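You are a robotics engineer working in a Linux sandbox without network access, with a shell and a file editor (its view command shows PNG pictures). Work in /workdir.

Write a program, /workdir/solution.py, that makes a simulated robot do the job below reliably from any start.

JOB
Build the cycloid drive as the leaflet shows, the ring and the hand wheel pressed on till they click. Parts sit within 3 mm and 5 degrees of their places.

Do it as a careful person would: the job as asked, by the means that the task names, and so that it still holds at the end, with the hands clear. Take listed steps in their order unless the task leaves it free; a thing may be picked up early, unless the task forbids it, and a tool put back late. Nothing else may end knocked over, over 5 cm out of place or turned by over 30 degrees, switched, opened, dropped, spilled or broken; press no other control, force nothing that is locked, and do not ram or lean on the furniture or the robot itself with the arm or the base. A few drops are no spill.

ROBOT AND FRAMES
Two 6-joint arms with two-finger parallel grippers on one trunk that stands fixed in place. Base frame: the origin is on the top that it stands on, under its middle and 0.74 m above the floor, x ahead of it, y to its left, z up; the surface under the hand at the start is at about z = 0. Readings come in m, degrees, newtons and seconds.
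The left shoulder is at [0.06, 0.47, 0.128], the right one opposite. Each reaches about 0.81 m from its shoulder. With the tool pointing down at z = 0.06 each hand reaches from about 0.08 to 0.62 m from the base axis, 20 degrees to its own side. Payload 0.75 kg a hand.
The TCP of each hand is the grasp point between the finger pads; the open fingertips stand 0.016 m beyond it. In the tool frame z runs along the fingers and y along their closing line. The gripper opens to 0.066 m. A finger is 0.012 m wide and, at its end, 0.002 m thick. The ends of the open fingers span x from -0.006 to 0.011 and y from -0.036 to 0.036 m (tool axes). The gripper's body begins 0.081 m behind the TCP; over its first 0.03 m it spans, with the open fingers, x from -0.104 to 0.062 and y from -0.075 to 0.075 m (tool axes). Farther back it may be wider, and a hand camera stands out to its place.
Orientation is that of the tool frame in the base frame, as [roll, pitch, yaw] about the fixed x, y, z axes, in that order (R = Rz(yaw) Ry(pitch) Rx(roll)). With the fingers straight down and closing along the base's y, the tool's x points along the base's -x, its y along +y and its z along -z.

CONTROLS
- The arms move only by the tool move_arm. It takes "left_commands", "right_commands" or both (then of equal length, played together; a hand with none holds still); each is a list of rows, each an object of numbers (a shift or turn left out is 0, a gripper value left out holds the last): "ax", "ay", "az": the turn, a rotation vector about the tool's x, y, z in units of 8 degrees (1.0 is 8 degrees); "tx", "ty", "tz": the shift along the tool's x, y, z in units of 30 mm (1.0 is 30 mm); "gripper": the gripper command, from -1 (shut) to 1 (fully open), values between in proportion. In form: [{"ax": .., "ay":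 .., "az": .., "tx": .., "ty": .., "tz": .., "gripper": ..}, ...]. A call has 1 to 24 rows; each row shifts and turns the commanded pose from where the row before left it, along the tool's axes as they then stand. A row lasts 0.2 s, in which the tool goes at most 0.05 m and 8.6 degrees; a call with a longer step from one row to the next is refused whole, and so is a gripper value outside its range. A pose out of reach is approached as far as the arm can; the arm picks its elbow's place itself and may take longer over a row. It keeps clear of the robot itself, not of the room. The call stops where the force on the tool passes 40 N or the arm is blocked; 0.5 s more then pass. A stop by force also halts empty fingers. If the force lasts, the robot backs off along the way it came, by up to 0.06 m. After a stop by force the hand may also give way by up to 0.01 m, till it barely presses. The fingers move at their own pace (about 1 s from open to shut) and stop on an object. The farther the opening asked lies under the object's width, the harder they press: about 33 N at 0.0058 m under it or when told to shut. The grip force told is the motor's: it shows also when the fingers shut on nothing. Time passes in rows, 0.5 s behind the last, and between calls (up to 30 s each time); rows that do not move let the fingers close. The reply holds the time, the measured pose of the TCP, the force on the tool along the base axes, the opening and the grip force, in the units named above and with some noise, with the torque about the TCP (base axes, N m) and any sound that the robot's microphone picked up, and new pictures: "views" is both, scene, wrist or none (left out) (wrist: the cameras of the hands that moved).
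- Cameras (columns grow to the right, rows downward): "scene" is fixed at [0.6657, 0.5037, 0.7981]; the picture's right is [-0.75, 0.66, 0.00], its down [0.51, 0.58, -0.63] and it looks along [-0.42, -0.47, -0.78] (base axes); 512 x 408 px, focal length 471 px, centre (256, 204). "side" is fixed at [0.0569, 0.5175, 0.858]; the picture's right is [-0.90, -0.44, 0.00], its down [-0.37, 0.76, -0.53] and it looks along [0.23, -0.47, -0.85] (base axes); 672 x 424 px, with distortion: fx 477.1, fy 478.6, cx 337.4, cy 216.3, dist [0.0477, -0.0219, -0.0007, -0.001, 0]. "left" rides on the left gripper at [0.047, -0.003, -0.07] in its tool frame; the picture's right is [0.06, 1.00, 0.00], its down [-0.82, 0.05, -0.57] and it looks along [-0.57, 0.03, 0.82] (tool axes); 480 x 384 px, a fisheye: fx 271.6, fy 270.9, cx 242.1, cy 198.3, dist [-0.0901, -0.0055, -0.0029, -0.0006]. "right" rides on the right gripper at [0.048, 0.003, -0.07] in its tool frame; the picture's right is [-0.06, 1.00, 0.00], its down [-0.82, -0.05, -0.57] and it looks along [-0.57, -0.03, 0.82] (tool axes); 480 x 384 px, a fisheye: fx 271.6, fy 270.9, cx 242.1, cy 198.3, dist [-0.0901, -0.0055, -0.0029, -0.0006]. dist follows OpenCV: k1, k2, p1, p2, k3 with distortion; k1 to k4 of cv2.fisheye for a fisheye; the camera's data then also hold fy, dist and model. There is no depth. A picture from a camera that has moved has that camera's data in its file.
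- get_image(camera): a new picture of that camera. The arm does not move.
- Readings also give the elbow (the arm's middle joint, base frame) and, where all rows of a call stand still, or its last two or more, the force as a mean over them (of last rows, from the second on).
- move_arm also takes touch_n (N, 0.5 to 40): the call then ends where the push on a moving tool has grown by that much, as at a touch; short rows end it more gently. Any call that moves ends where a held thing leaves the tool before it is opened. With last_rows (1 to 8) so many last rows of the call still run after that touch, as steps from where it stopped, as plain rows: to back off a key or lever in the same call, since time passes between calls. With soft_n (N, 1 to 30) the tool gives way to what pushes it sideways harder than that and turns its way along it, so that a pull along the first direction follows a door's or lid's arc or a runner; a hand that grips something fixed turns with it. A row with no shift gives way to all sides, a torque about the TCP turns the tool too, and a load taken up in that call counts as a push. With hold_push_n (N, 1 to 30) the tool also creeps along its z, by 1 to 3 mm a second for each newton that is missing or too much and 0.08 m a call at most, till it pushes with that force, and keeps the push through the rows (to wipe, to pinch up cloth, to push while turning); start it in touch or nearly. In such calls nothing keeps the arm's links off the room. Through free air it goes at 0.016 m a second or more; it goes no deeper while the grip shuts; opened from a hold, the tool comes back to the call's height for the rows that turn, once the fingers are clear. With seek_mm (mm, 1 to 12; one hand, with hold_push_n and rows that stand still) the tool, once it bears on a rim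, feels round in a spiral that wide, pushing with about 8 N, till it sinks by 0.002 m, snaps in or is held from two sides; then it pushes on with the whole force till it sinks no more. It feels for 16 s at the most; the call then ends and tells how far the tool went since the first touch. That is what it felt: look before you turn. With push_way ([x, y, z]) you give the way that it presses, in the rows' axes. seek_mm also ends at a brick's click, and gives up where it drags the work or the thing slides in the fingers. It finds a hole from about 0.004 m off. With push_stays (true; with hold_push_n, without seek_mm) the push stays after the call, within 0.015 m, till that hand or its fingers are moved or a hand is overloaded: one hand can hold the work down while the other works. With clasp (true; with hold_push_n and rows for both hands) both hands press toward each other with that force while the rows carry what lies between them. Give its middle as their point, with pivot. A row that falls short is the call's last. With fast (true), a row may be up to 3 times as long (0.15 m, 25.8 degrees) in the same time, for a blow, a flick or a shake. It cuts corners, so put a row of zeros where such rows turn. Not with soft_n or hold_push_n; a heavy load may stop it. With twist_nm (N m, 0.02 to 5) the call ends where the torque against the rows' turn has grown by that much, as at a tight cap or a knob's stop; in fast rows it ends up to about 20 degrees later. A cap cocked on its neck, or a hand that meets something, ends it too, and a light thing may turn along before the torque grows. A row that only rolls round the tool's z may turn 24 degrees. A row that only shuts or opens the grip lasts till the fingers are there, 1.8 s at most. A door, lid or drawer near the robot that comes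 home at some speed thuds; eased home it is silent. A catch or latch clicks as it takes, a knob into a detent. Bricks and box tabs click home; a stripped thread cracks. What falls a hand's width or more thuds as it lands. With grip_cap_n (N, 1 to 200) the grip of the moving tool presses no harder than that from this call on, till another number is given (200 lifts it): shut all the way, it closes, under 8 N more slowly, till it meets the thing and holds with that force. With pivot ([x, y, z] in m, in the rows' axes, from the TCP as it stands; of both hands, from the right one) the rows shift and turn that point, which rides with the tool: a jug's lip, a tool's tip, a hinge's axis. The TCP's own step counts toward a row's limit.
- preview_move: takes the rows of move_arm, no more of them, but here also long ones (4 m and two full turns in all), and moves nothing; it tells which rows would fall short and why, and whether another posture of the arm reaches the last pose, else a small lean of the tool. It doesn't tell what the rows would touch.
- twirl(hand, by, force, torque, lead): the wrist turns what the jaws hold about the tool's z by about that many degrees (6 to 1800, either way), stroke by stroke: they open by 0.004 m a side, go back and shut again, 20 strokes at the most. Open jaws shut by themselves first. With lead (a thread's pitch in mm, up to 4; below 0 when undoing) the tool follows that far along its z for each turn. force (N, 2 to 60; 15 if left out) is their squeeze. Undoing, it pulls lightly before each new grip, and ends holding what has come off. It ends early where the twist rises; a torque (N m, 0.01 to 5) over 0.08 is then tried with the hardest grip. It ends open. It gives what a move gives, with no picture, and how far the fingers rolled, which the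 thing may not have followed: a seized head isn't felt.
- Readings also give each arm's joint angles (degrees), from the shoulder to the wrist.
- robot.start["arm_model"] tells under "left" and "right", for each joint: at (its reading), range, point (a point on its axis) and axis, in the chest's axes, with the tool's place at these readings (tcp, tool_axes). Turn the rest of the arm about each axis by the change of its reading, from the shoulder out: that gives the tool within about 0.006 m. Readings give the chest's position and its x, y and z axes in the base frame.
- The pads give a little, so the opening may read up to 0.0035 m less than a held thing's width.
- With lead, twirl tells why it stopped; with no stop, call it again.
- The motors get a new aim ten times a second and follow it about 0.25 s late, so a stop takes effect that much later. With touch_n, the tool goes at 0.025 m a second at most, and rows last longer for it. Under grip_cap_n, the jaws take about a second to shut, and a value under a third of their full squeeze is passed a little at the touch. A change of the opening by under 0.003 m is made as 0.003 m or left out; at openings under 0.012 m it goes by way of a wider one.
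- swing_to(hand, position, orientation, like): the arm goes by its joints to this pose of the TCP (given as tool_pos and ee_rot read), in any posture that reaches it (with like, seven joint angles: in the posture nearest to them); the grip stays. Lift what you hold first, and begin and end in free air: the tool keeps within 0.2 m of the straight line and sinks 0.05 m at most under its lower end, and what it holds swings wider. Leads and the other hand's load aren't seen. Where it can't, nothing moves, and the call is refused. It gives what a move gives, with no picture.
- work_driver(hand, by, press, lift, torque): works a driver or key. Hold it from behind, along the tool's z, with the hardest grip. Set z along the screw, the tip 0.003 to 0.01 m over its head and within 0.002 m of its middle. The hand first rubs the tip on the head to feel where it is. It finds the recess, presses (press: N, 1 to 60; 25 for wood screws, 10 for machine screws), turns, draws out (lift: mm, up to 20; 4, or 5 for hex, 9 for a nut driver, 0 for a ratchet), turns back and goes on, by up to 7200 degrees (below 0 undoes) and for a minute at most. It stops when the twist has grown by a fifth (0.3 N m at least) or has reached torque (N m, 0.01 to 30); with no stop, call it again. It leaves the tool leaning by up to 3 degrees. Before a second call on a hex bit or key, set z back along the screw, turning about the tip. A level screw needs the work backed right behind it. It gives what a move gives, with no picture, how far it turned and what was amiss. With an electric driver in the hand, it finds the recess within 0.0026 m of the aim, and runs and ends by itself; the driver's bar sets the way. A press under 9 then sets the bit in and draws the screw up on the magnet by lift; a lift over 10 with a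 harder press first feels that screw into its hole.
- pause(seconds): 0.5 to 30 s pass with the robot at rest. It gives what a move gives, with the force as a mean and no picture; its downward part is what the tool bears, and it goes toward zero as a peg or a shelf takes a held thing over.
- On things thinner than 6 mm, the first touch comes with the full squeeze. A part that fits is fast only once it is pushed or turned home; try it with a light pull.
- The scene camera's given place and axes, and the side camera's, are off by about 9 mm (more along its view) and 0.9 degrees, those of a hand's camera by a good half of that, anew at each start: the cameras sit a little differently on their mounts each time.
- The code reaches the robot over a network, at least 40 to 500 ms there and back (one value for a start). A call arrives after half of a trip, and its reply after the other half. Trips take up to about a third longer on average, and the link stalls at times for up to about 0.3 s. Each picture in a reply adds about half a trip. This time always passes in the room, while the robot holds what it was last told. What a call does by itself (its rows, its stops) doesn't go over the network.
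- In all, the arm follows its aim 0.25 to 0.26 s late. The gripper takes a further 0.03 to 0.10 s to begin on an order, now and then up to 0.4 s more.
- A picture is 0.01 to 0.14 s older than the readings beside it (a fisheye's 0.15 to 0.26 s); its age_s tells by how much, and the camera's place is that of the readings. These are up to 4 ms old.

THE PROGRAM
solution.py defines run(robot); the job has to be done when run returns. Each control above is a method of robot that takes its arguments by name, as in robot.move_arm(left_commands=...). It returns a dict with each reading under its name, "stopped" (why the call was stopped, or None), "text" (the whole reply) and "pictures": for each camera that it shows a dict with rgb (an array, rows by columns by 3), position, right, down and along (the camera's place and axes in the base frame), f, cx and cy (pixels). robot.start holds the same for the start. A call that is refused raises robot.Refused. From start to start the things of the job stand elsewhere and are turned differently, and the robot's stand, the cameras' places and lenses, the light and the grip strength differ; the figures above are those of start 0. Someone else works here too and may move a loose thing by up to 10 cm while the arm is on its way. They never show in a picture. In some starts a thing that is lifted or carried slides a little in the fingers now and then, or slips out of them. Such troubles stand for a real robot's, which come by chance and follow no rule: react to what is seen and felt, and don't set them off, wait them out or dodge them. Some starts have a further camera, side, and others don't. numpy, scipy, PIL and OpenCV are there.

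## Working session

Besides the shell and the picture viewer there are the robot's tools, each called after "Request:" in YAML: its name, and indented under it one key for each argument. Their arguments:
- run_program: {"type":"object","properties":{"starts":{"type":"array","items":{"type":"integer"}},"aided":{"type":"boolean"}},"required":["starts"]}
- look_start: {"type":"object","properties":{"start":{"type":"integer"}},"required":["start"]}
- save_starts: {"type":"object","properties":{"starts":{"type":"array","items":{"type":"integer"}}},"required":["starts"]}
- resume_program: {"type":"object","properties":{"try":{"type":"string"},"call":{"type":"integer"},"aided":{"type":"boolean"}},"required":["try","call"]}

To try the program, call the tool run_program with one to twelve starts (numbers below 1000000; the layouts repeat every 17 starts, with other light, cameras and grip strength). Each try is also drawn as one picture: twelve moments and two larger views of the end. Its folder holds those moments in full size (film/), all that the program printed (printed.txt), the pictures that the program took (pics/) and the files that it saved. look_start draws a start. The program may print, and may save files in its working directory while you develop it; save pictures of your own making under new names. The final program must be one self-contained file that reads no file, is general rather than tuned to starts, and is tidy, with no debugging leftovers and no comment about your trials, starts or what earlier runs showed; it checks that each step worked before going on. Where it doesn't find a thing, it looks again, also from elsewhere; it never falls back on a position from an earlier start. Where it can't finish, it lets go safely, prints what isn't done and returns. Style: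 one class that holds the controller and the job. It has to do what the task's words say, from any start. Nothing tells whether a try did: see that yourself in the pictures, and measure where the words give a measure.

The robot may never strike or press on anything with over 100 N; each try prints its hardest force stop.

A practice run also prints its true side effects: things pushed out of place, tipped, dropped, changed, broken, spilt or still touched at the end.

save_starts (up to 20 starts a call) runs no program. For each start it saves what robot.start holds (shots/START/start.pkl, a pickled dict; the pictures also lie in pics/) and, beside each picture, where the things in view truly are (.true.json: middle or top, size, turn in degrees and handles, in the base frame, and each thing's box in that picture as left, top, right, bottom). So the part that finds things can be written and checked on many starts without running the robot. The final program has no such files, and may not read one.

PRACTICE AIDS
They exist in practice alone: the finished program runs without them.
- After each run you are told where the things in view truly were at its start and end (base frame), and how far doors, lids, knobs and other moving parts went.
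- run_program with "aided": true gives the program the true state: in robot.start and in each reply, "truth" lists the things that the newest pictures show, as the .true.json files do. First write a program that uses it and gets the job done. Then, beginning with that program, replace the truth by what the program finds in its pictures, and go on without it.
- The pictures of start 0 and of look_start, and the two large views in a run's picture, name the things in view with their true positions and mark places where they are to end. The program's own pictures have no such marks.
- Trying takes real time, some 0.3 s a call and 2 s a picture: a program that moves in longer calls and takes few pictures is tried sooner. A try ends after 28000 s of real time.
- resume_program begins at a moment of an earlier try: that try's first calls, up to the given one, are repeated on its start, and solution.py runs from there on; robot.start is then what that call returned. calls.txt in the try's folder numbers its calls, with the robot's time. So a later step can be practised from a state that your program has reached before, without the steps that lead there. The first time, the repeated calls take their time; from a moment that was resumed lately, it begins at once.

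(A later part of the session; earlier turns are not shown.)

View /workdir/dev/m0.png

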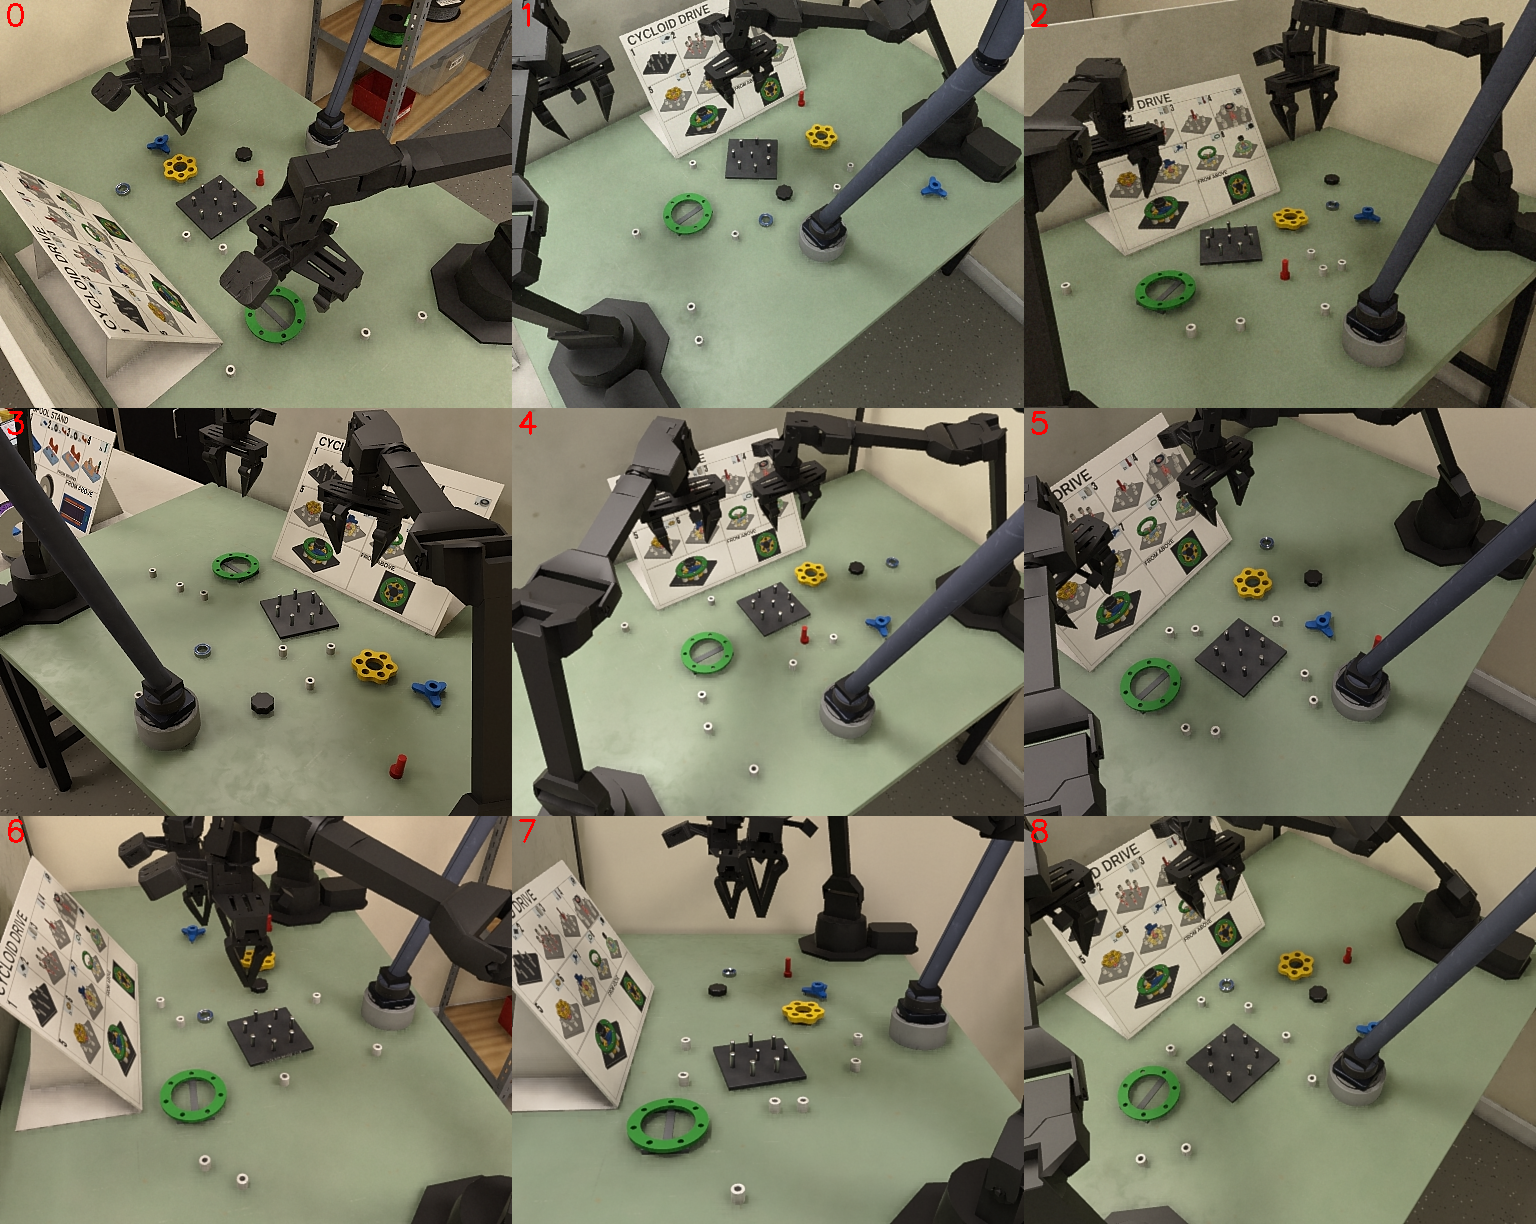

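View /workdir/dev/m1.png

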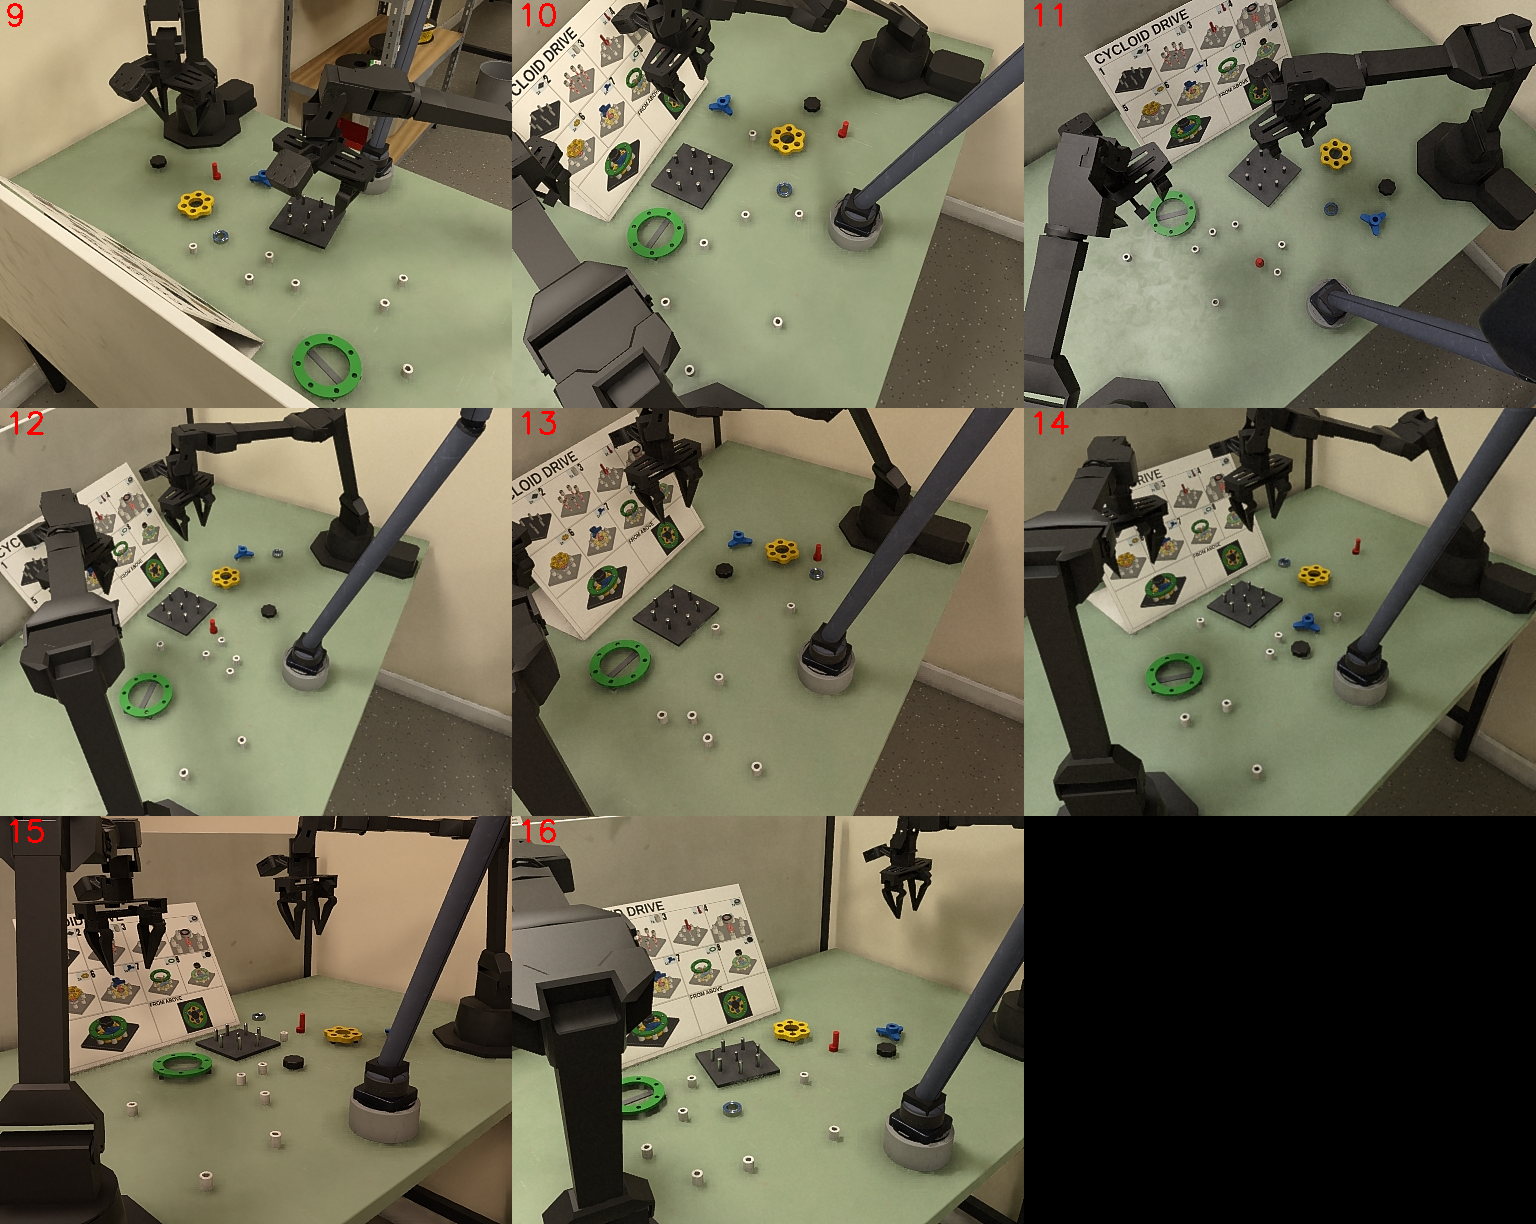

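```bash
cd /workdir; python3 -c "import matplotlib; print(matplotlib.__version__)"; python3 -c "import mujoco" ; python3 -c "import torch"; python3 -c "import sklearn"; python3 -c "import numba"; which gcc g++; pip list 2>/dev/null | head -50; for n in "drive base" "pin ring" "lobed disc" "eccentric cam" "cam bearing" "output flange" "hand wheel" leaflet; do echo $n; grep "$n" dev/survey.txt | sed 's/.*[a-z] \[\([^]]*\)\] \[[^]]*\]/\1/' | tr '\n' '|'; echo; done; grep roller dev/survey.txt | sed 's/.*[a-z] \[\([^]]*\), 0.009\] \[.*/\1/' | sort -n | tr '\n' '|'
```

```text
drive base
0.311, -0.031, 0.018 -90.0 0|0.278, -0.018, 0.018 51.0 0|0.378, -0.01, 0.018 -36.0 0|0.362, 0.028, 0.018 151.0 0|0.305, -0.044, 0.018 -92.0 0|0.223, 0.058, 0.018 86.0 0|0.242, 0.017, 0.018 -170.0 0|0.291, 0.091, 0.018 -77.0 0|0.201, 0.106, 0.018 176.0 0|0.198, -0.041, 0.018 -81.0 0|0.347, 0.024, 0.018 88.0 0|0.329, -0.084, 0.018 -78.0 0|0.344, -0.035, 0.018 85.0 0|0.323, 0.016, 0.018 -95.0 0|0.338, -0.019, 0.018 99.0 0|0.398, -0.072, 0.018 91.0 0|0.37, 0.055, 0.018 -106.0 0|
pin ring
0.391, 0.237, 0.012 -89.0 0|0.233, 0.194, 0.012 -86.0 0|0.338, 0.172, 0.012 -71.0 0|0.399, 0.242, 0.012 -95.0 0|0.273, 0.147, 0.012 -90.0 0|0.316, 0.203, 0.012 -94.0 0|0.398, 0.138, 0.012 -93.0 0|0.416, 0.251, 0.012 -89.0 0|0.27, 0.251, 0.012 -80.0 0|0.465, 0.163, 0.012 -104.0 0|0.34, 0.175, 0.012 -92.0 0|0.38, 0.146, 0.012 -113.0 0|0.267, 0.212, 0.012 -77.0 0|0.331, 0.173, 0.012 -94.0 0|0.263, 0.23, 0.012 -120.0 0|0.375, 0.085, 0.012 -117.0 0|0.396, 0.261, 0.012 -94.0 0|
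lobed disc
0.307, -0.164, 0.014 -91.0 0|0.224, -0.196, 0.014 -108.0 0|0.359, -0.167, 0.014 -59.0 0|0.325, -0.174, 0.014 -93.0 0|0.341, -0.18, 0.014 -111.0 0|0.31, -0.092, 0.014 -122.0 0|0.21, -0.223, 0.014 -79.0 0|0.198, -0.075, 0.014 -101.0 0|0.256, -0.16, 0.014 -90.0 0|0.312, -0.257, 0.014 -60.0 0|0.204, -0.14, 0.014 -104.0 0|0.259, -0.244, 0.014 -68.0 0|0.307, -0.188, 0.014 -90.0 0|0.229, -0.259, 0.014 -83.0 0|0.293, -0.204, 0.014 -90.0 0|0.271, -0.253, 0.014 -126.0 0|0.387, -0.105, 0.014 -67.0 0|
eccentric cam
0.195, -0.019, 0.021 -109.0 0|0.355, -0.241, 0.021 163.0 0|0.225, -0.021, 0.021 -43.0 0|0.166, -0.315, 0.021 84.0 0|0.19, -0.047, 0.021 -172.0 0|0.022, -0.104, 0.021 168.0 0|0.153, -0.365, 0.021 -102.0 0|0.209, -0.281, 0.021 95.0 0|0.183, -0.252, 0.021 -59.0 0|0.203, -0.292, 0.021 123.0 0|0.103, -0.213, 0.021 7.0 0|0.166, 0.06, 0.021 -29.0 0|0.241, -0.014, 0.021 -74.0 0|0.153, -0.289, 0.021 -66.0 0|0.296, -0.375, 0.021 60.0 0|0.369, -0.231, 0.021 58.0 0|0.289, -0.128, 0.021 29.0 0|
cam bearing
0.435, -0.204, 0.005 92.0 0|0.115, 0.064, 0.005 -158.0 0|0.341, -0.289, 0.005 69.0 0|0.155, 0.089, 0.005 -89.0 0|0.266, -0.383, 0.005 34.0 0|0.359, -0.206, 0.005 79.0 0|0.351, -0.062, 0.005 -59.0 0|0.341, -0.29, 0.005 -145.0 0|0.338, -0.028, 0.005 113.0 0|0.349, -0.156, 0.005 41.0 0|0.158, -0.023, 0.005 -47.0 0|0.162, -0.146, 0.005 -17.0 0|0.233, -0.357, 0.005 -119.0 0|0.129, -0.234, 0.005 -129.0 0|0.393, -0.203, 0.005 177.0 0|0.5, -0.23, 0.005 -36.0 0|0.258, 0.153, 0.005 -14.0 0|
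output flange
0.289, -0.262, 0.014 -60.0 0|-0.051, -0.3, 0.014 45.0 0|0.244, -0.305, 0.014 -85.0 0|0.345, -0.28, 0.014 76.0 0|0.12, -0.205, 0.014 -114.0 0|0.142, -0.084, 0.014 127.0 0|0.344, -0.373, 0.014 48.0 0|0.164, -0.177, 0.014 80.0 0|0.026, -0.109, 0.014 -126.0 0|0.152, -0.189, 0.014 159.0 0|0.383, -0.167, 0.014 124.0 0|0.072, -0.197, 0.014 -124.0 0|0.324, -0.311, 0.014 45.0 0|0.333, -0.251, 0.014 -75.0 0|0.177, -0.059, 0.014 -91.0 0|0.194, -0.36, 0.014 -113.0 0|0.246, -0.265, 0.014 -2.0 0|
hand wheel
0.169, -0.104, 0.009 -59.0 0|0.147, -0.014, 0.009 117.0 0|0.428, -0.384, 0.009 -154.0 0|0.13, -0.084, 0.009 -48.0 0|0.298, -0.29, 0.009 -55.0 0|0.217, -0.178, 0.009 -102.0 0|0.229, -0.132, 0.009 -134.0 0|0.363, -0.186, 0.009 126.0 0|0.172, -0.126, 0.009 84.0 0|0.25, -0.439, 0.009 156.0 0|0.195, -0.26, 0.009 113.0 0|0.12, -0.283, 0.009 104.0 0|0.15, -0.128, 0.009 177.0 0|0.309, -0.14, 0.009 21.0 0|0.141, 0.01, 0.009 -76.0 0|0.244, -0.072, 0.009 -10.0 0|0.209, -0.194, 0.009 130.0 0|
leaflet
0.488, -0.081, 0.133 -90.0 0|0.538, -0.034, 0.133 -91.0 0|0.526, 0.038, 0.133 -90.0 0|0.574, -0.063, 0.133 -91.0 0|0.591, -0.005, 0.133 -89.0 0|0.49, -0.016, 0.133 -90.0 0|0.54, -0.016, 0.133 -89.0 0|0.535, -0.046, 0.133 -89.0 0|0.529, 0.013, 0.133 -89.0 0|
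-0.025, 0.327|-0.001, 0.266|0.0, 0.077|0.002, 0.207|0.01, 0.227|0.04, 0.215|0.04, 0.304|0.054, 0.237|0.058, 0.06|0.061, 0.05|0.061, 0.284|0.063, 0.1|0.073, 0.152|0.081, -0.118|0.1, 0.025|0.101, 0.075|0.102, 0.224|0.102, 0.319|0.103, 0.001|0.106, 0.022|0.109, -0.188|0.114, 0.024|0.118, 0.232|0.122, 0.142|0.123, 0.044|0.124, -0.067|0.127, -0.108|0.134, 0.211|0.134, 0.22|0.135, 0.108|0.141, 0.082|0.144, 0.286|0.146, 0.045|0.147, 0.016|0.149, 0.201|0.151, 0.371|0.153, -0.123|0.154, -0.097|0.154, 0.114|0.155, 0.186|0.156, 0.003|0.159, 0.292|0.16, 0.206|0.162, 0.282|0.165, -0.003|0.167, 0.177|0.168, -0.119|0.174, 0.063|0.175, 0.071|0.175, 0.131|0.181, -0.079|0.184, 0.208|0.188, 0.344|0.193, 0.226|0.198, 0.016|0.2, 0.068|0.201, 0.416|0.203, 0.013|0.205, 0.231|0.213, 0.064|0.215, -0.043|0.219, -0.114|0.219, 0.2|0.227, 0.016|0.231, 0.211|0.234, 0.187|0.235, -0.103|0.244, -0.001|0.244, 0.135|0.244, 0.157|0.248, 0.289|0.252, -0.025|0.254, 0.316|0.255, 0.363|0.257, 0.048|0.257, 0.309|0.26, 0.274|0.261, -0.009|0.265, -0.012|0.266, 0.173|0.268, 0.049|0.271, 0.211|0.274, 0.213|0.277, 0.153|0.279, -0.122|0.285, 0.1|0.288, 0.245|0.295, 0.225|0.3, 0.369|0.305, 0.185|0.307, 0.162|0.315, -0.087|0.32, 0.089|0.324, 0.378|0.329, 0.066|0.336, -0.042|0.344, 0.039|0.347, 0.108|0.35, 0.308|0.351, 0.099|0.356, -0.165|0.356, 0.28|0.363, 0.036|0.366, 0.159|0.367, 0.098|0.372, 0.067|0.396, 0.268|0.397, 0.268|0.4, -0.051|0.4, 0.064|0.403, -0.04|0.405, 0.142|0.407, -0.006|0.408, -0.176|0.411, 0.034|0.433, -0.119|0.435, 0.261|0.468, 0.301|0.516, 0.262|Traceback (most recent call last):
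  File "<string>", line 1, in <module>
    import matplotlib; print(matplotlib.__version__)
    ^^^^^^^^^^^^^^^^^
ModuleNotFoundError: No module named 'matplotlib'
Traceback (most recent call last):
  File "<string>", line 1, in <module>
    import torch
ModuleNotFoundError: No module named 'torch'
Traceback (most recent call last):
  File "<string>", line 1, in <module>
    import sklearn
ModuleNotFoundError: No module named 'sklearn'
Traceback (most recent call last):
  File "<string>", line 1, in <module>
    import numba
ModuleNotFoundError: No module named 'numba'
which: no gcc in (/usr/local/sbin:/usr/local/bin:/usr/sbin:/usr/bin:/sbin:/bin)
which: no g++ in (/usr/local/sbin:/usr/local/bin:/usr/sbin:/usr/bin:/sbin:/bin)
```

```bash
cd /workdir; cat > dev/base0.py <<'E'
import numpy as np, cv2, pickle, time
from scipy.spatial.transform import Rotation as Rot
np.set_printoptions(precision=4, suppress=True, linewidth=160)
def down(yaw=0., pitch=0., roll=0.):
    R0=np.array([[-1.,0,0],[0,1,0],[0,0,-1]])
    return Rot.from_euler('z',yaw,degrees=True).as_matrix()@Rot.from_euler('y',-pitch,degrees=True).as_matrix()@Rot.from_euler('x',roll,degrees=True).as_matrix()@R0
class Ctl:
    def __init__(s, robot):
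        s.robot=robot; s.r=robot.start
        s.cmd={h:s.pose(h) for h in('left','right')}
        s.n=0; s.log=[]
    def pose(s,h):
        return np.array(s.r[h+'_tool_pos']), Rot.from_euler('xyz',s.r[h+'_ee_rot'],degrees=True).as_matrix()
    def rows(s,h,p,R,step=0.04,turn=8.,grip=None):
        p0,R0=s.cmd[h]; p=np.array(p,float)
        rv=Rot.from_matrix(R0.T@R).as_rotvec()
        n=max(1,int(np.ceil(max(np.linalg.norm(p-p0)/step,np.degrees(np.linalg.norm(rv))/turn))))
        out=[];Rc=R0
        for i in range(n):
            t=Rc.T@(p-p0)/n/0.03; a=np.degrees(rv)/n/8
            row=dict(tx=t[0],ty=t[1],tz=t[2],ax=a[0],ay=a[1],az=a[2])
            row={k:float(v) for k,v in row.items()}
            if grip is not None: row['gripper']=grip
            out.append(row); Rc=Rc@Rot.from_rotvec(rv/n).as_matrix()
        s.cmd[h]=(p,R)
        return out
    def go(s,h,p,R,step=0.04,grip=None,still=0,**kw):
        rows=s.rows(h,p,R,step,grip=grip)+[{'tx':0.}]*still
        while rows:
            s.r=s.robot.move_arm(**{h+'_commands':rows[:24]},**kw); rows=rows[24:]
            if s.r['stopped']: print('STOP',s.r['stopped']); break
        s.show(h)
        return s.r
    def show(s,h):
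        pm,Rm=s.pose(h); p,R=s.cmd[h]
        print(h,'t',s.r['time_s'],'cmd',p,'err mm',(pm-p)*1e3,'rot err',np.degrees(Rot.from_matrix(Rm@R.T).as_rotvec()).round(2),'F',s.r[h+'_force'],'gap',s.r[h+'_finger_gap'],s.r[h+'_finger_force'])
    def snap(s,cam,tag=''):
        r=s.robot.get_image(camera=cam)
        s.log.append((tag,cam,r)); 
        return r
    def save(s):
        pickle.dump(s.log,open('log.pkl','wb'))
E
cat dev/base0.py > solution.py; cat >> solution.py <<'E'
def run(robot):
    c=Ctl(robot)
    print(robot.start.keys())
    c.go('left',[0.25,0.4,0.25],down())
    h='right'
    for i in range(3):
        c.go(h,c.cmd[h][0],c.cmd[h][1])
    r=c.snap('right'); print(r.keys()); print(r['text']); print(r['pictures'].keys())
    for y,z,x in[(0.0,0.25,0.36),(0.11,0.22,0.45),(0.03,0.22,0.45),(-0.05,0.22,0.45),(-0.15,0.22,0.45),(-0.15,0.16,0.41),(-0.05,0.16,0.41),(0.03,0.16,0.41),(0.11,0.16,0.41),(0.08,0.1,0.38),(-0.12,0.1,0.38)]:
        c.go(h,[x,y,z],down(0,35),still=1)
        c.snap(h,'leaf')
    c.save()
E
```

```text
(no output)
```

Request:
run_program:
  starts: [3]
  aided: true

```text
start 3: the program ran to its end; ended at 22 s after 27 calls; force stops 0; side effects: none; picture: runs/003_start3/film.png
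truly, at the start (base frame, m): drive base middle [0.362, 0.028, 0.018], turned 151.0 degrees; roller middle [0.274, 0.213, 0.009], turned 157.0 degrees; roller middle [0.26, 0.274, 0.009], turned 173.0 degrees; roller middle [0.252, -0.025, 0.009], turned -173.0 degrees; roller middle [0.0, 0.077, 0.009], turned -74.0 degrees; roller middle [0.315, -0.087, 0.009], turned -9.0 degrees; roller middle [0.219, -0.114, 0.009], turned 52.0 degrees; roller middle [0.255, 0.363, 0.009], turned 121.0 degrees; eccentric cam middle [0.166, -0.315, 0.021], turned 84.0 degrees; cam bearing middle [0.155, 0.089, 0.005], turned -89.0 degrees; lobed disc middle [0.325, -0.174, 0.014], turned -93.0 degrees; output flange middle [0.345, -0.28, 0.014], turned 76.0 degrees; pin ring middle [0.399, 0.242, 0.012], turned -95.0 degrees; hand wheel middle [0.13, -0.084, 0.009], turned -48.0 degrees; ring rest middle [0.399, 0.242, 0.005], turned -95.0 degrees; disc rest middle [0.325, -0.174, 0.005], turned -93.0 degrees
truly, at the end (base frame, m): drive base middle [0.362, 0.028, 0.018], turned 151.0 degrees; roller middle [0.274, 0.213, 0.009], turned 157.0 degrees; roller middle [0.26, 0.274, 0.009], turned 173.0 degrees; roller middle [0.252, -0.025, 0.009], turned -173.0 degrees; roller middle [0.0, 0.077, 0.009], turned -74.0 degrees; roller middle [0.315, -0.087, 0.009], turned -9.0 degrees; roller middle [0.219, -0.114, 0.009], turned 52.0 degrees; roller middle [0.255, 0.363, 0.009], turned 121.0 degrees; eccentric cam middle [0.166, -0.315, 0.021], turned 84.0 degrees; cam bearing middle [0.155, 0.089, 0.005], turned -89.0 degrees; lobed disc middle [0.325, -0.174, 0.014], turned -93.0 degrees; output flange middle [0.345, -0.28, 0.014], turned 76.0 degrees; pin ring middle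 [0.399, 0.242, 0.012], turned -95.0 degrees; hand wheel middle [0.13, -0.084, 0.009], turned -48.0 degrees; disc rest middle [0.325, -0.174, 0.005], turned -93.0 degrees; ring rest middle [0.399, 0.242, 0.005], turned -95.0 degrees
dict_keys(['stopped', 'text', 'time_s', 'left_tool_pos', 'left_ee_rot', 'left_force', 'left_wrist_torque', 'left_finger_gap', 'left_finger_force', 'left_joint angles', 'left_elbow', 'right_tool_pos', 'right_ee_rot', 'right_force', 'right_wrist_torque', 'right_finger_gap', 'right_finger_force', 'right_joint angles', 'right_elbow', 'chest position', 'chest axes', 'truth', 'pictures', 'arm_model'])
left t 1.8 cmd [0.25 0.4  0.25] err mm [ 2.2 -1.5  0.7] rot err [-0.1 -0.3 -0. ] F [0.6, -1.1, 0.6] gap 0.066 0.0
right t 2.6 cmd [ 0.3419 -0.0912  0.2116] err mm [ 0.3 -0.2 -0.2] rot err [-0.1 -0.2  0.1] F [0.8, 0.8, 0.9] gap 0.066 0.0
right t 3.5 cmd [ 0.3419 -0.0912  0.2116] err mm [ 0.3 -0.1 -0.2] rot err [-0.1 -0.2  0.1] F [0.9, 0.6, 0.6] gap 0.066 0.0
right t 4.3 cmd [ 0.3419 -0.0912  0.2116] err mm [ 0.3 -0.1 -0.2] rot err [-0.1 -0.2  0.1] F [-0.2, 0.6, 0.2] gap 0.066 0.1
dict_keys(['stopped', 'text', 'taken', 'truth', 'pictures'])
taken
dict_keys(['right'])
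right t 6.3 cmd [0.36 0.   0.25] err mm [-0.9 -3.6  4. ] rot err [-0.25 -0.    0.03] F [-1.4, -5.9, -2.3] gap 0.066 0.1
right t 7.7 cmd [0.45 0.11 0.22] err mm [-71.6 -82.4  23.8] rot err [-0.08 -0.1   0.44] F [-1.5, -3.3, -0.4] gap 0.066 0.1
right t 9.5 cmd [0.45 0.03 0.22] err mm [-67.4 -76.9  13.9] rot err [-0.99  0.19  0.21] F [1.5, 5.0, 1.0] gap 0.066 0.0
right t 10.9 cmd [ 0.45 -0.05  0.22] err mm [-67.8 -80.8  14.6] rot err [-0.74  0.4  -0.11] F [1.7, 3.8, 1.8] gap 0.066 0.0
right t 12.5 cmd [ 0.45 -0.15  0.22] err mm [-66.3 -81.9  17.1] rot err [-0.25  0.4  -0.07] F [2.1, 2.4, 0.8] gap 0.066 0.1
right t 13.9 cmd [ 0.41 -0.15  0.16] err mm [-67.5 -84.9  19.9] rot err [-0.33  0.4  -0.23] F [1.3, 2.9, 1.4] gap 0.066 0.0
right t 15.5 cmd [ 0.41 -0.05  0.16] err mm [-68.8 -86.   23.6] rot err [ 0.41 -0.2   0.09] F [-1.4, -2.5, -0.5] gap 0.066 0.1
right t 16.9 cmd [0.41 0.03 0.16] err mm [-68.5 -84.9  23.5] rot err [ 0.16 -0.5   0.12] F [-1.4, -4.5, -1.6] gap 0.066 0.1
right t 18.3 cmd [0.41 0.11 0.16] err mm [-67.8 -85.6  23.5] rot err [ 0.16 -0.5  -0.08] F [-1.4, -5.8, -2.7] gap 0.066 0.0
right t 19.7 cmd [0.38 0.08 0.1 ] err mm [-66.3 -84.9   7.6] rot err [-1.56  0.19 -0.19] F [0.8, 4.5, -0.2] gap 0.066 0.1
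right t 21.6 cmd [ 0.38 -0.12  0.1 ] err mm [-69.8 -81.3  16. ] rot err [-0.33  0.1  -0.33] F [0.9, 2.8, -0.3] gap 0.066 0.0
```

```bash
cd /workdir; ls -R runs/003_start3 | head -70; cat runs/003_start3/calls.txt | cut -c1-200 | head; cat > dev/grid.py <<'E'
import sys, cv2, numpy as np
out=sys.argv[1]; cols=int(sys.argv[2]); sc=float(sys.argv[3])
ims=[]
for f in sys.argv[4:]:
    im=cv2.imread(f); im=cv2.resize(im,(int(480*sc),int(384*sc)),interpolation=cv2.INTER_CUBIC if sc>1 else cv2.INTER_AREA)
    cv2.putText(im,f.split('/')[-1][:-4],(3,14),0,0.45,(0,255,255),1); ims.append(im)
while len(ims)%cols: ims.append(np.zeros_like(ims[0]))
cv2.imwrite(out,np.vstack([np.hstack(ims[i:i+cols]) for i in range(0,len(ims),cols)]))
E
python3 dev/grid.py dev/g.png 4 0.8 $(ls runs/003_start3/pics/*right.png | tail -12)
```

```text
runs/003_start3:
calls.txt
film
film.png
log.pkl
pics
printed.txt
solution.py

runs/003_start3/film:
00_0s.png
01_0s.png
02_6s.png
03_6s.png
04_6s.png
05_13s.png
06_13s.png
07_18s.png
08_18s.png
09_18s.png
10_22s.png
11_22s.png

runs/003_start3/pics:
000_left.json
000_left.png
000_right.json
000_right.png
000_scene.json
000_scene.png
000_side.json
000_side.png
005_right.json
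005_right.png
008_right.json
008_right.png
010_right.json
010_right.png
012_right.json
012_right.png
014_right.json
014_right.png
017_right.json
017_right.png
019_right.json
019_right.png
021_right.json
021_right.png
023_right.json
023_right.png
026_right.json
026_right.png
028_right.json
028_right.png
030_right.json
030_right.png
1 1.8 s move_arm
2 2.6 s move_arm
3 3.5 s move_arm
4 4.3 s move_arm
5 4.4 s get_image
6 6.3 s move_arm
7 6.4 s get_image
8 7.7 s move_arm
9 7.8 s get_image
10 9.5 s move_arm
```

View /workdir/dev/g.png

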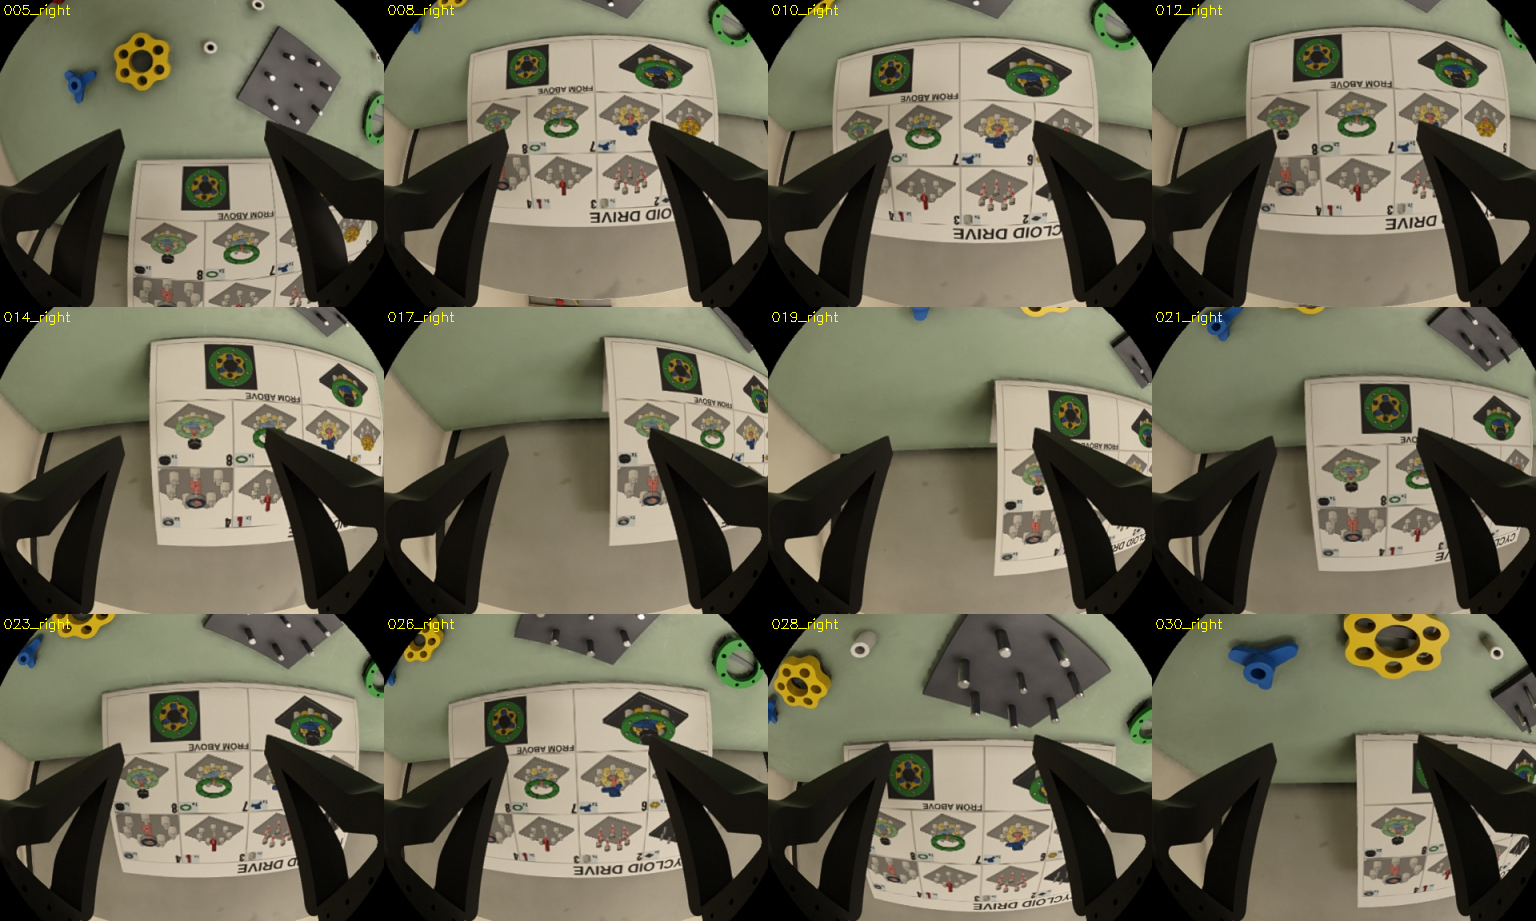

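```bash
cd /workdir; cat >> dev/base0.py <<'E'
SH={'left':np.array([0.06,0.47,0.128]),'right':np.array([0.06,-0.47,0.128])}
def reach(h,p,R): return np.linalg.norm(np.array(p)-0.2*R[:,2]-SH[h])
CAM=np.array([0.048,0,-0.07]); CAX=np.array([-0.57,0,0.82])
def view(target,dist,yaw,pitch):
    R=down(yaw,pitch); return np.array(target)-R@CAX*dist-R@CAM, R
E
cat dev/base0.py > solution.py; cat >> solution.py <<'E'
def run(robot):
    c=Ctl(robot)
    c.go('left',[0.25,0.4,0.3],down())
    def face(y,z): return np.array([0.392+z*0.55,y,z])
    for h,ys in(('right',(-0.24,-0.135,-0.03)),('left',(0.075,))):
        c.go(h,[0.28,ys[0],0.25],down(0,25))
        for y in ys:
            for z in (0.205,0.125,0.055):
                p,R=view(face(y,z),0.13,0,25)
                if reach(h,p,R)>0.59:
                    p,R=view(face(y,z),0.13,25 if h=='right' else -25,25)
                print(reach(h,p,R))
                if reach(h,p,R)>0.6: continue
                c.go(h,p,R,still=1); c.snap(h,'leaf')
        c.go(h,[0.25,ys[-1],0.25],down(0,25))
        c.go(h,[0.25,-0.35 if h=='right' else 0.35,0.25],down())
    c.save()
E
```

```text
(no output)
```

Request:
run_program:
  starts: [1]
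  aided: true

```text
start 1: the program ran to its end; ended at 38 s after 31 calls; force stops 0; side effects: none; picture: runs/004_start1/film.png
truly, at the start (base frame, m): drive base middle [0.278, -0.018, 0.018], turned 51.0 degrees; roller middle [0.109, -0.188, 0.009], turned 3.0 degrees; roller middle [0.347, 0.108, 0.009], turned -60.0 degrees; roller middle [0.081, -0.118, 0.009], turned -47.0 degrees; roller middle [0.257, 0.309, 0.009], turned -53.0 degrees; roller middle [0.122, 0.142, 0.009], turned -126.0 degrees; roller middle [0.04, 0.304, 0.009], turned 176.0 degrees; roller middle [-0.025, 0.327, 0.009], turned -63.0 degrees; eccentric cam middle [0.355, -0.241, 0.021], turned 163.0 degrees; cam bearing middle [0.115, 0.064, 0.005], turned -158.0 degrees; lobed disc middle [0.224, -0.196, 0.014], turned -108.0 degrees; output flange middle [-0.051, -0.3, 0.014], turned 45.0 degrees; pin ring middle [0.233, 0.194, 0.012], turned -86.0 degrees; hand wheel middle [0.147, -0.014, 0.009], turned 117.0 degrees; leaflet middle [0.488, -0.081, 0.133], turned -90.0 degrees; disc rest middle [0.224, -0.196, 0.005], turned -108.0 degrees
truly, at the end (base frame, m): drive base middle [0.278, -0.018, 0.018], turned 51.0 degrees; roller middle [0.109, -0.188, 0.009], turned 3.0 degrees; roller middle [0.347, 0.108, 0.009], turned -60.0 degrees; roller middle [0.081, -0.118, 0.009], turned -47.0 degrees; roller middle [0.257, 0.309, 0.009], turned -53.0 degrees; roller middle [0.122, 0.142, 0.009], turned -126.0 degrees; roller middle [0.04, 0.304, 0.009], turned 176.0 degrees; roller middle [-0.025, 0.327, 0.009], turned -63.0 degrees; eccentric cam middle [0.355, -0.241, 0.021], turned 163.0 degrees; cam bearing middle [0.115, 0.064, 0.005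], turned -158.0 degrees; lobed disc middle [0.224, -0.196, 0.014], turned -108.0 degrees; output flange middle [-0.051, -0.3, 0.014], turned 45.0 degrees; pin ring middle [0.233, 0.194, 0.012], turned -86.0 degrees; hand wheel middle [0.147, -0.014, 0.009], turned 117.0 degrees; ring rest middle [0.233, 0.194, 0.005], turned -86.0 degrees; disc rest middle [0.224, -0.196, 0.005], turned -108.0 degrees
27  0.7  -0.07] F [1.4, 1.7, 1.0] gap 0.066 0.0
0.48438934271355105
right t 5.1 cmd [ 0.4656 -0.24    0.2271] err mm [-3.5275 -2.9     0.4595] rot err [0.73 0.3  0.14] F [-3.0, -0.5, -1.9] gap 0.066 0.1
0.41212566001008993
right t 7.0 cmd [ 0.4216 -0.24    0.1471] err mm [ 1.8725 -1.2    -7.6405] rot err [0.09 1.1  0.04] F [3.1, 2.2, -0.2] gap 0.066 0.0
0.3561411495530989
right t 8.7 cmd [ 0.3831 -0.24    0.0771] err mm [2.3725 0.7    2.6595] rot err [ 1.08 -0.31 -0.09] F [0.3, -0.1, 1.8] gap 0.066 0.0
0.542178969837881
right t 11.2 cmd [ 0.4656 -0.135   0.2271] err mm [ 0.3725 -4.1     4.8595] rot err [ 0.91 -0.1  -0.08] F [-3.0, -3.3, -2.0] gap 0.066 0.1
0.4787197088472045
right t 13.0 cmd [ 0.4216 -0.135   0.1471] err mm [  1.4725   0.     -10.1405] rot err [-0.46  1.1  -0.01] F [2.2, 2.7, 0.9] gap 0.066 0.0
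0.4314643883392959
right t 14.7 cmd [ 0.3831 -0.135   0.0771] err mm [-0.0275 -2.5    -2.9405] rot err [-0.36  0.6  -0.27] F [1.8, 2.4, -0.2] gap 0.066 0.1
0.5827976607596862
right t 17.0 cmd [ 0.4693 -0.0465  0.2271] err mm [-3.693  -1.8661  4.1595] rot err [ 0.41 -0.03 -0.23] F [-3.0, -3.9, -1.5] gap 0.066 0.1
0.557267942410787
right t 19.0 cmd [ 0.4216 -0.03    0.1471] err mm [ 0.6725 -0.4     8.1595] rot err [ 0.72 -0.3   0.24] F [0.4, 0.2, 0.4] gap 0.066 0.0
0.5172393241092587
right t 20.7 cmd [ 0.3831 -0.03    0.0771] err mm [ 1.4725 -1.9    -8.4405] rot err [-0.82  0.6  -0.08] F [1.3, 2.7, -0.3] gap 0.066 0.0
right t 22.9 cmd [ 0.25 -0.03  0.25] err mm [  0.3   1.5 -15. ] rot err [-1.45  0.19  0.23] F [1.2, 0.3, -1.0] gap 0.066 0.1
right t 25.3 cmd [ 0.25 -0.35  0.25] err mm [ 1.6  1.5 -1.1] rot err [ 0.9 -0.2  0. ] F [2.2, 0.5, 0.6] gap 0.066 0.1
left t 27.8 cmd [0.28  0.075 0.25 ] err mm [-0.4  6.3 -1.2] rot err [0.27 0.2  0.03] F [-1.0, 2.5, -0.9] gap 0.066 0.0
0.5811695409555339
left t 29.8 cmd [0.4656 0.075  0.2271] err mm [-1.9275 -1.8    -0.7405] rot err [ 0.  0. -0.] F [-2.4, 4.5, -1.7] gap 0.066 0.0
0.5224677594251651
left t 31.7 cmd [0.4216 0.075  0.1471] err mm [  0.7725   0.9    -17.4405] rot err [1.65 1.29 0.14] F [2.9, -3.9, 0.1] gap 0.066 0.1
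0.4795430308168421
left t 33.4 cmd [0.3831 0.075  0.0771] err mm [  0.3725   1.8    -13.2405] rot err [1.46 0.99 0.16] F [2.1, -4.6, 0.1] gap 0.066 0.1
left t 35.8 cmd [0.25  0.075 0.25 ] err mm [  0.6  -2.6 -16.2] rot err [ 2.    0.38 -0.08] F [0.6, -0.4, -1.4] gap 0.066 0.1
left t 38.0 cmd [0.25 0.35 0.25] err mm [ 1.8 -4.  -1.9] rot err [ 0.1 -0.2 -0.1] F [1.8, -1.1, 1.4] gap 0.066 0.1
```

```bash
cd /workdir; python3 - <<'E'
import pickle,cv2,numpy as np
L=pickle.load(open('runs/004_start1/log.pkl','rb'))
ims=[cv2.rotate(r['pictures'][c]['rgb'][...,::-1],cv2.ROTATE_180) for t,c,r in L]
g=np.hstack([np.vstack(ims[i*3:i*3+3]) for i in (3,2,1,0)])
cv2.imwrite('dev/g.png',g)
E
```

```text
(no output)
```

View /workdir/dev/g.png

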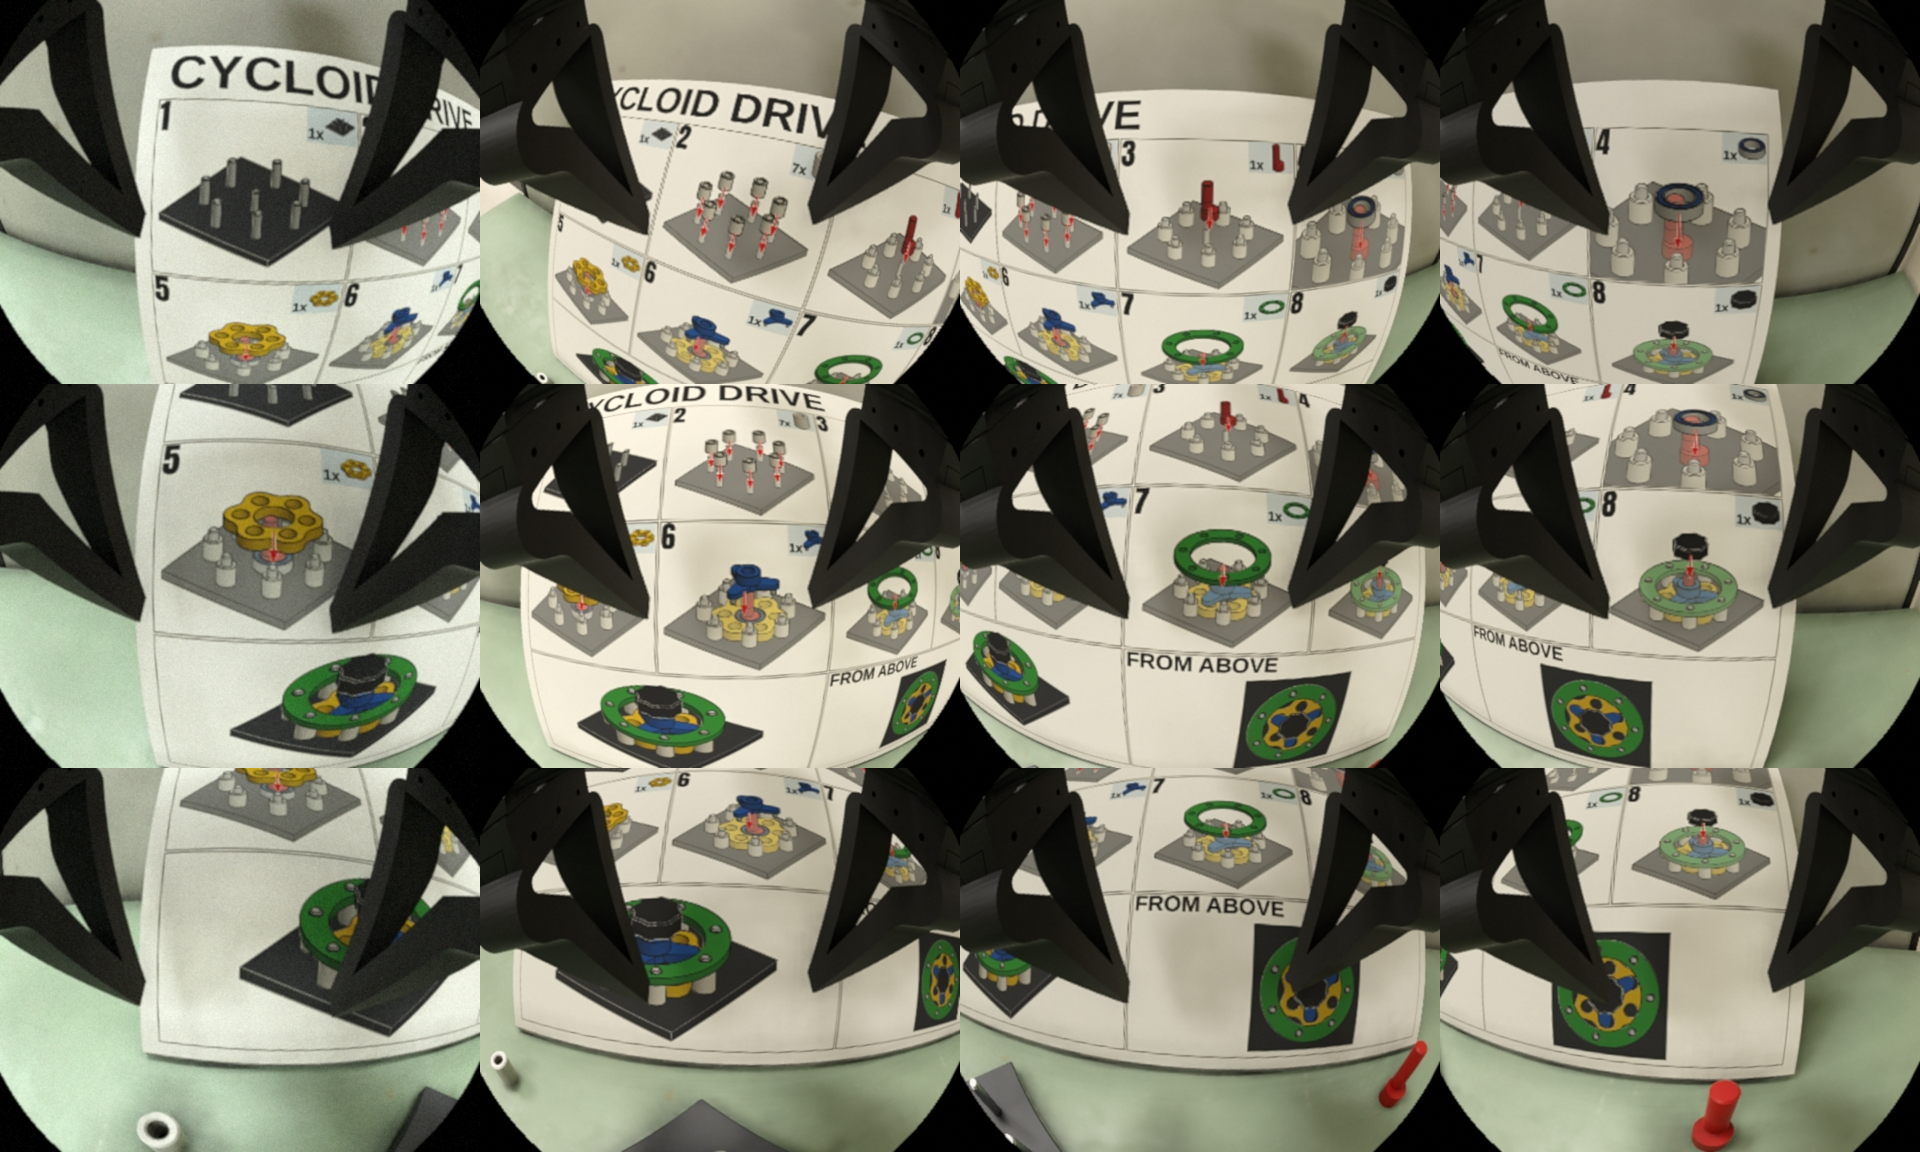

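```bash
cd /workdir; cat dev/base0.py > solution.py; cat >> solution.py <<'E'
def run(robot):
    c=Ctl(robot)
    T={t['name']:np.array(t['centre']) for t in robot.start['truth']}
    print(robot.start['truth'][0])
    def fix(h):
        pass
    c.go('left',[0.25,0.4,0.3],down())
    def face(y,z): return np.array([0.392+z*0.55,y,z])
    h='right'
    c.go(h,[0.28,-0.19,0.2],down(0,25))
    for y,z in ((-0.185,0.06),(-0.185,0.045),(0.02,0.06)):
        p,R=view(face(y,z),0.118,0,25); c.go(h,p,R,still=1); c.snap(h,'leaf')
    c.go(h,[0.28,-0.1,0.15],down(0,0))
    for h,names in (('right',('eccentric cam','lobed disc','hand wheel','drive base','output flange')),('left',('pin ring','cam bearing','roller'))):
        for n in names:
            t=T[n] if n!='roller' else np.array([0.122,0.142,0.009])
            az=np.degrees(np.arctan2(*(t-SH[h])[1::-1]))
            if n=='output flange': az=100
            d={'drive base':0.17,'pin ring':0.15}.get(n,0.135)
            views=((az,-35),(az,-15),(az,10),(az-50,0),(az+50,0))
            if n=='output flange': views=((az,-35),(az,-15),(az+50,0),(az+50,15),(az+20,15))
            if n in('hand wheel','cam bearing'): views=((az,-25),(az,-15),(az,10),(az+20*(1 if h=='right' else -1),0))
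            first=True
            for yaw,pitch in views:
                p,R=view(t,d,yaw,pitch)
                p[2]=max(p[2],0.058)
                if reach(h,p,R)>0.59: print('far',n,yaw,pitch); continue
                if first: c.go(h,[p[0],p[1],0.14],R); first=False
                c.go(h,p,R,still=1); c.snap(h,n)
            p=c.cmd[h][0].copy(); p[2]=0.15; c.go(h,p,down(az))
        if h=='right': c.go(h,[0.25,-0.35,0.25],down(40))
    c.save()
E
```

```text
(no output)
```

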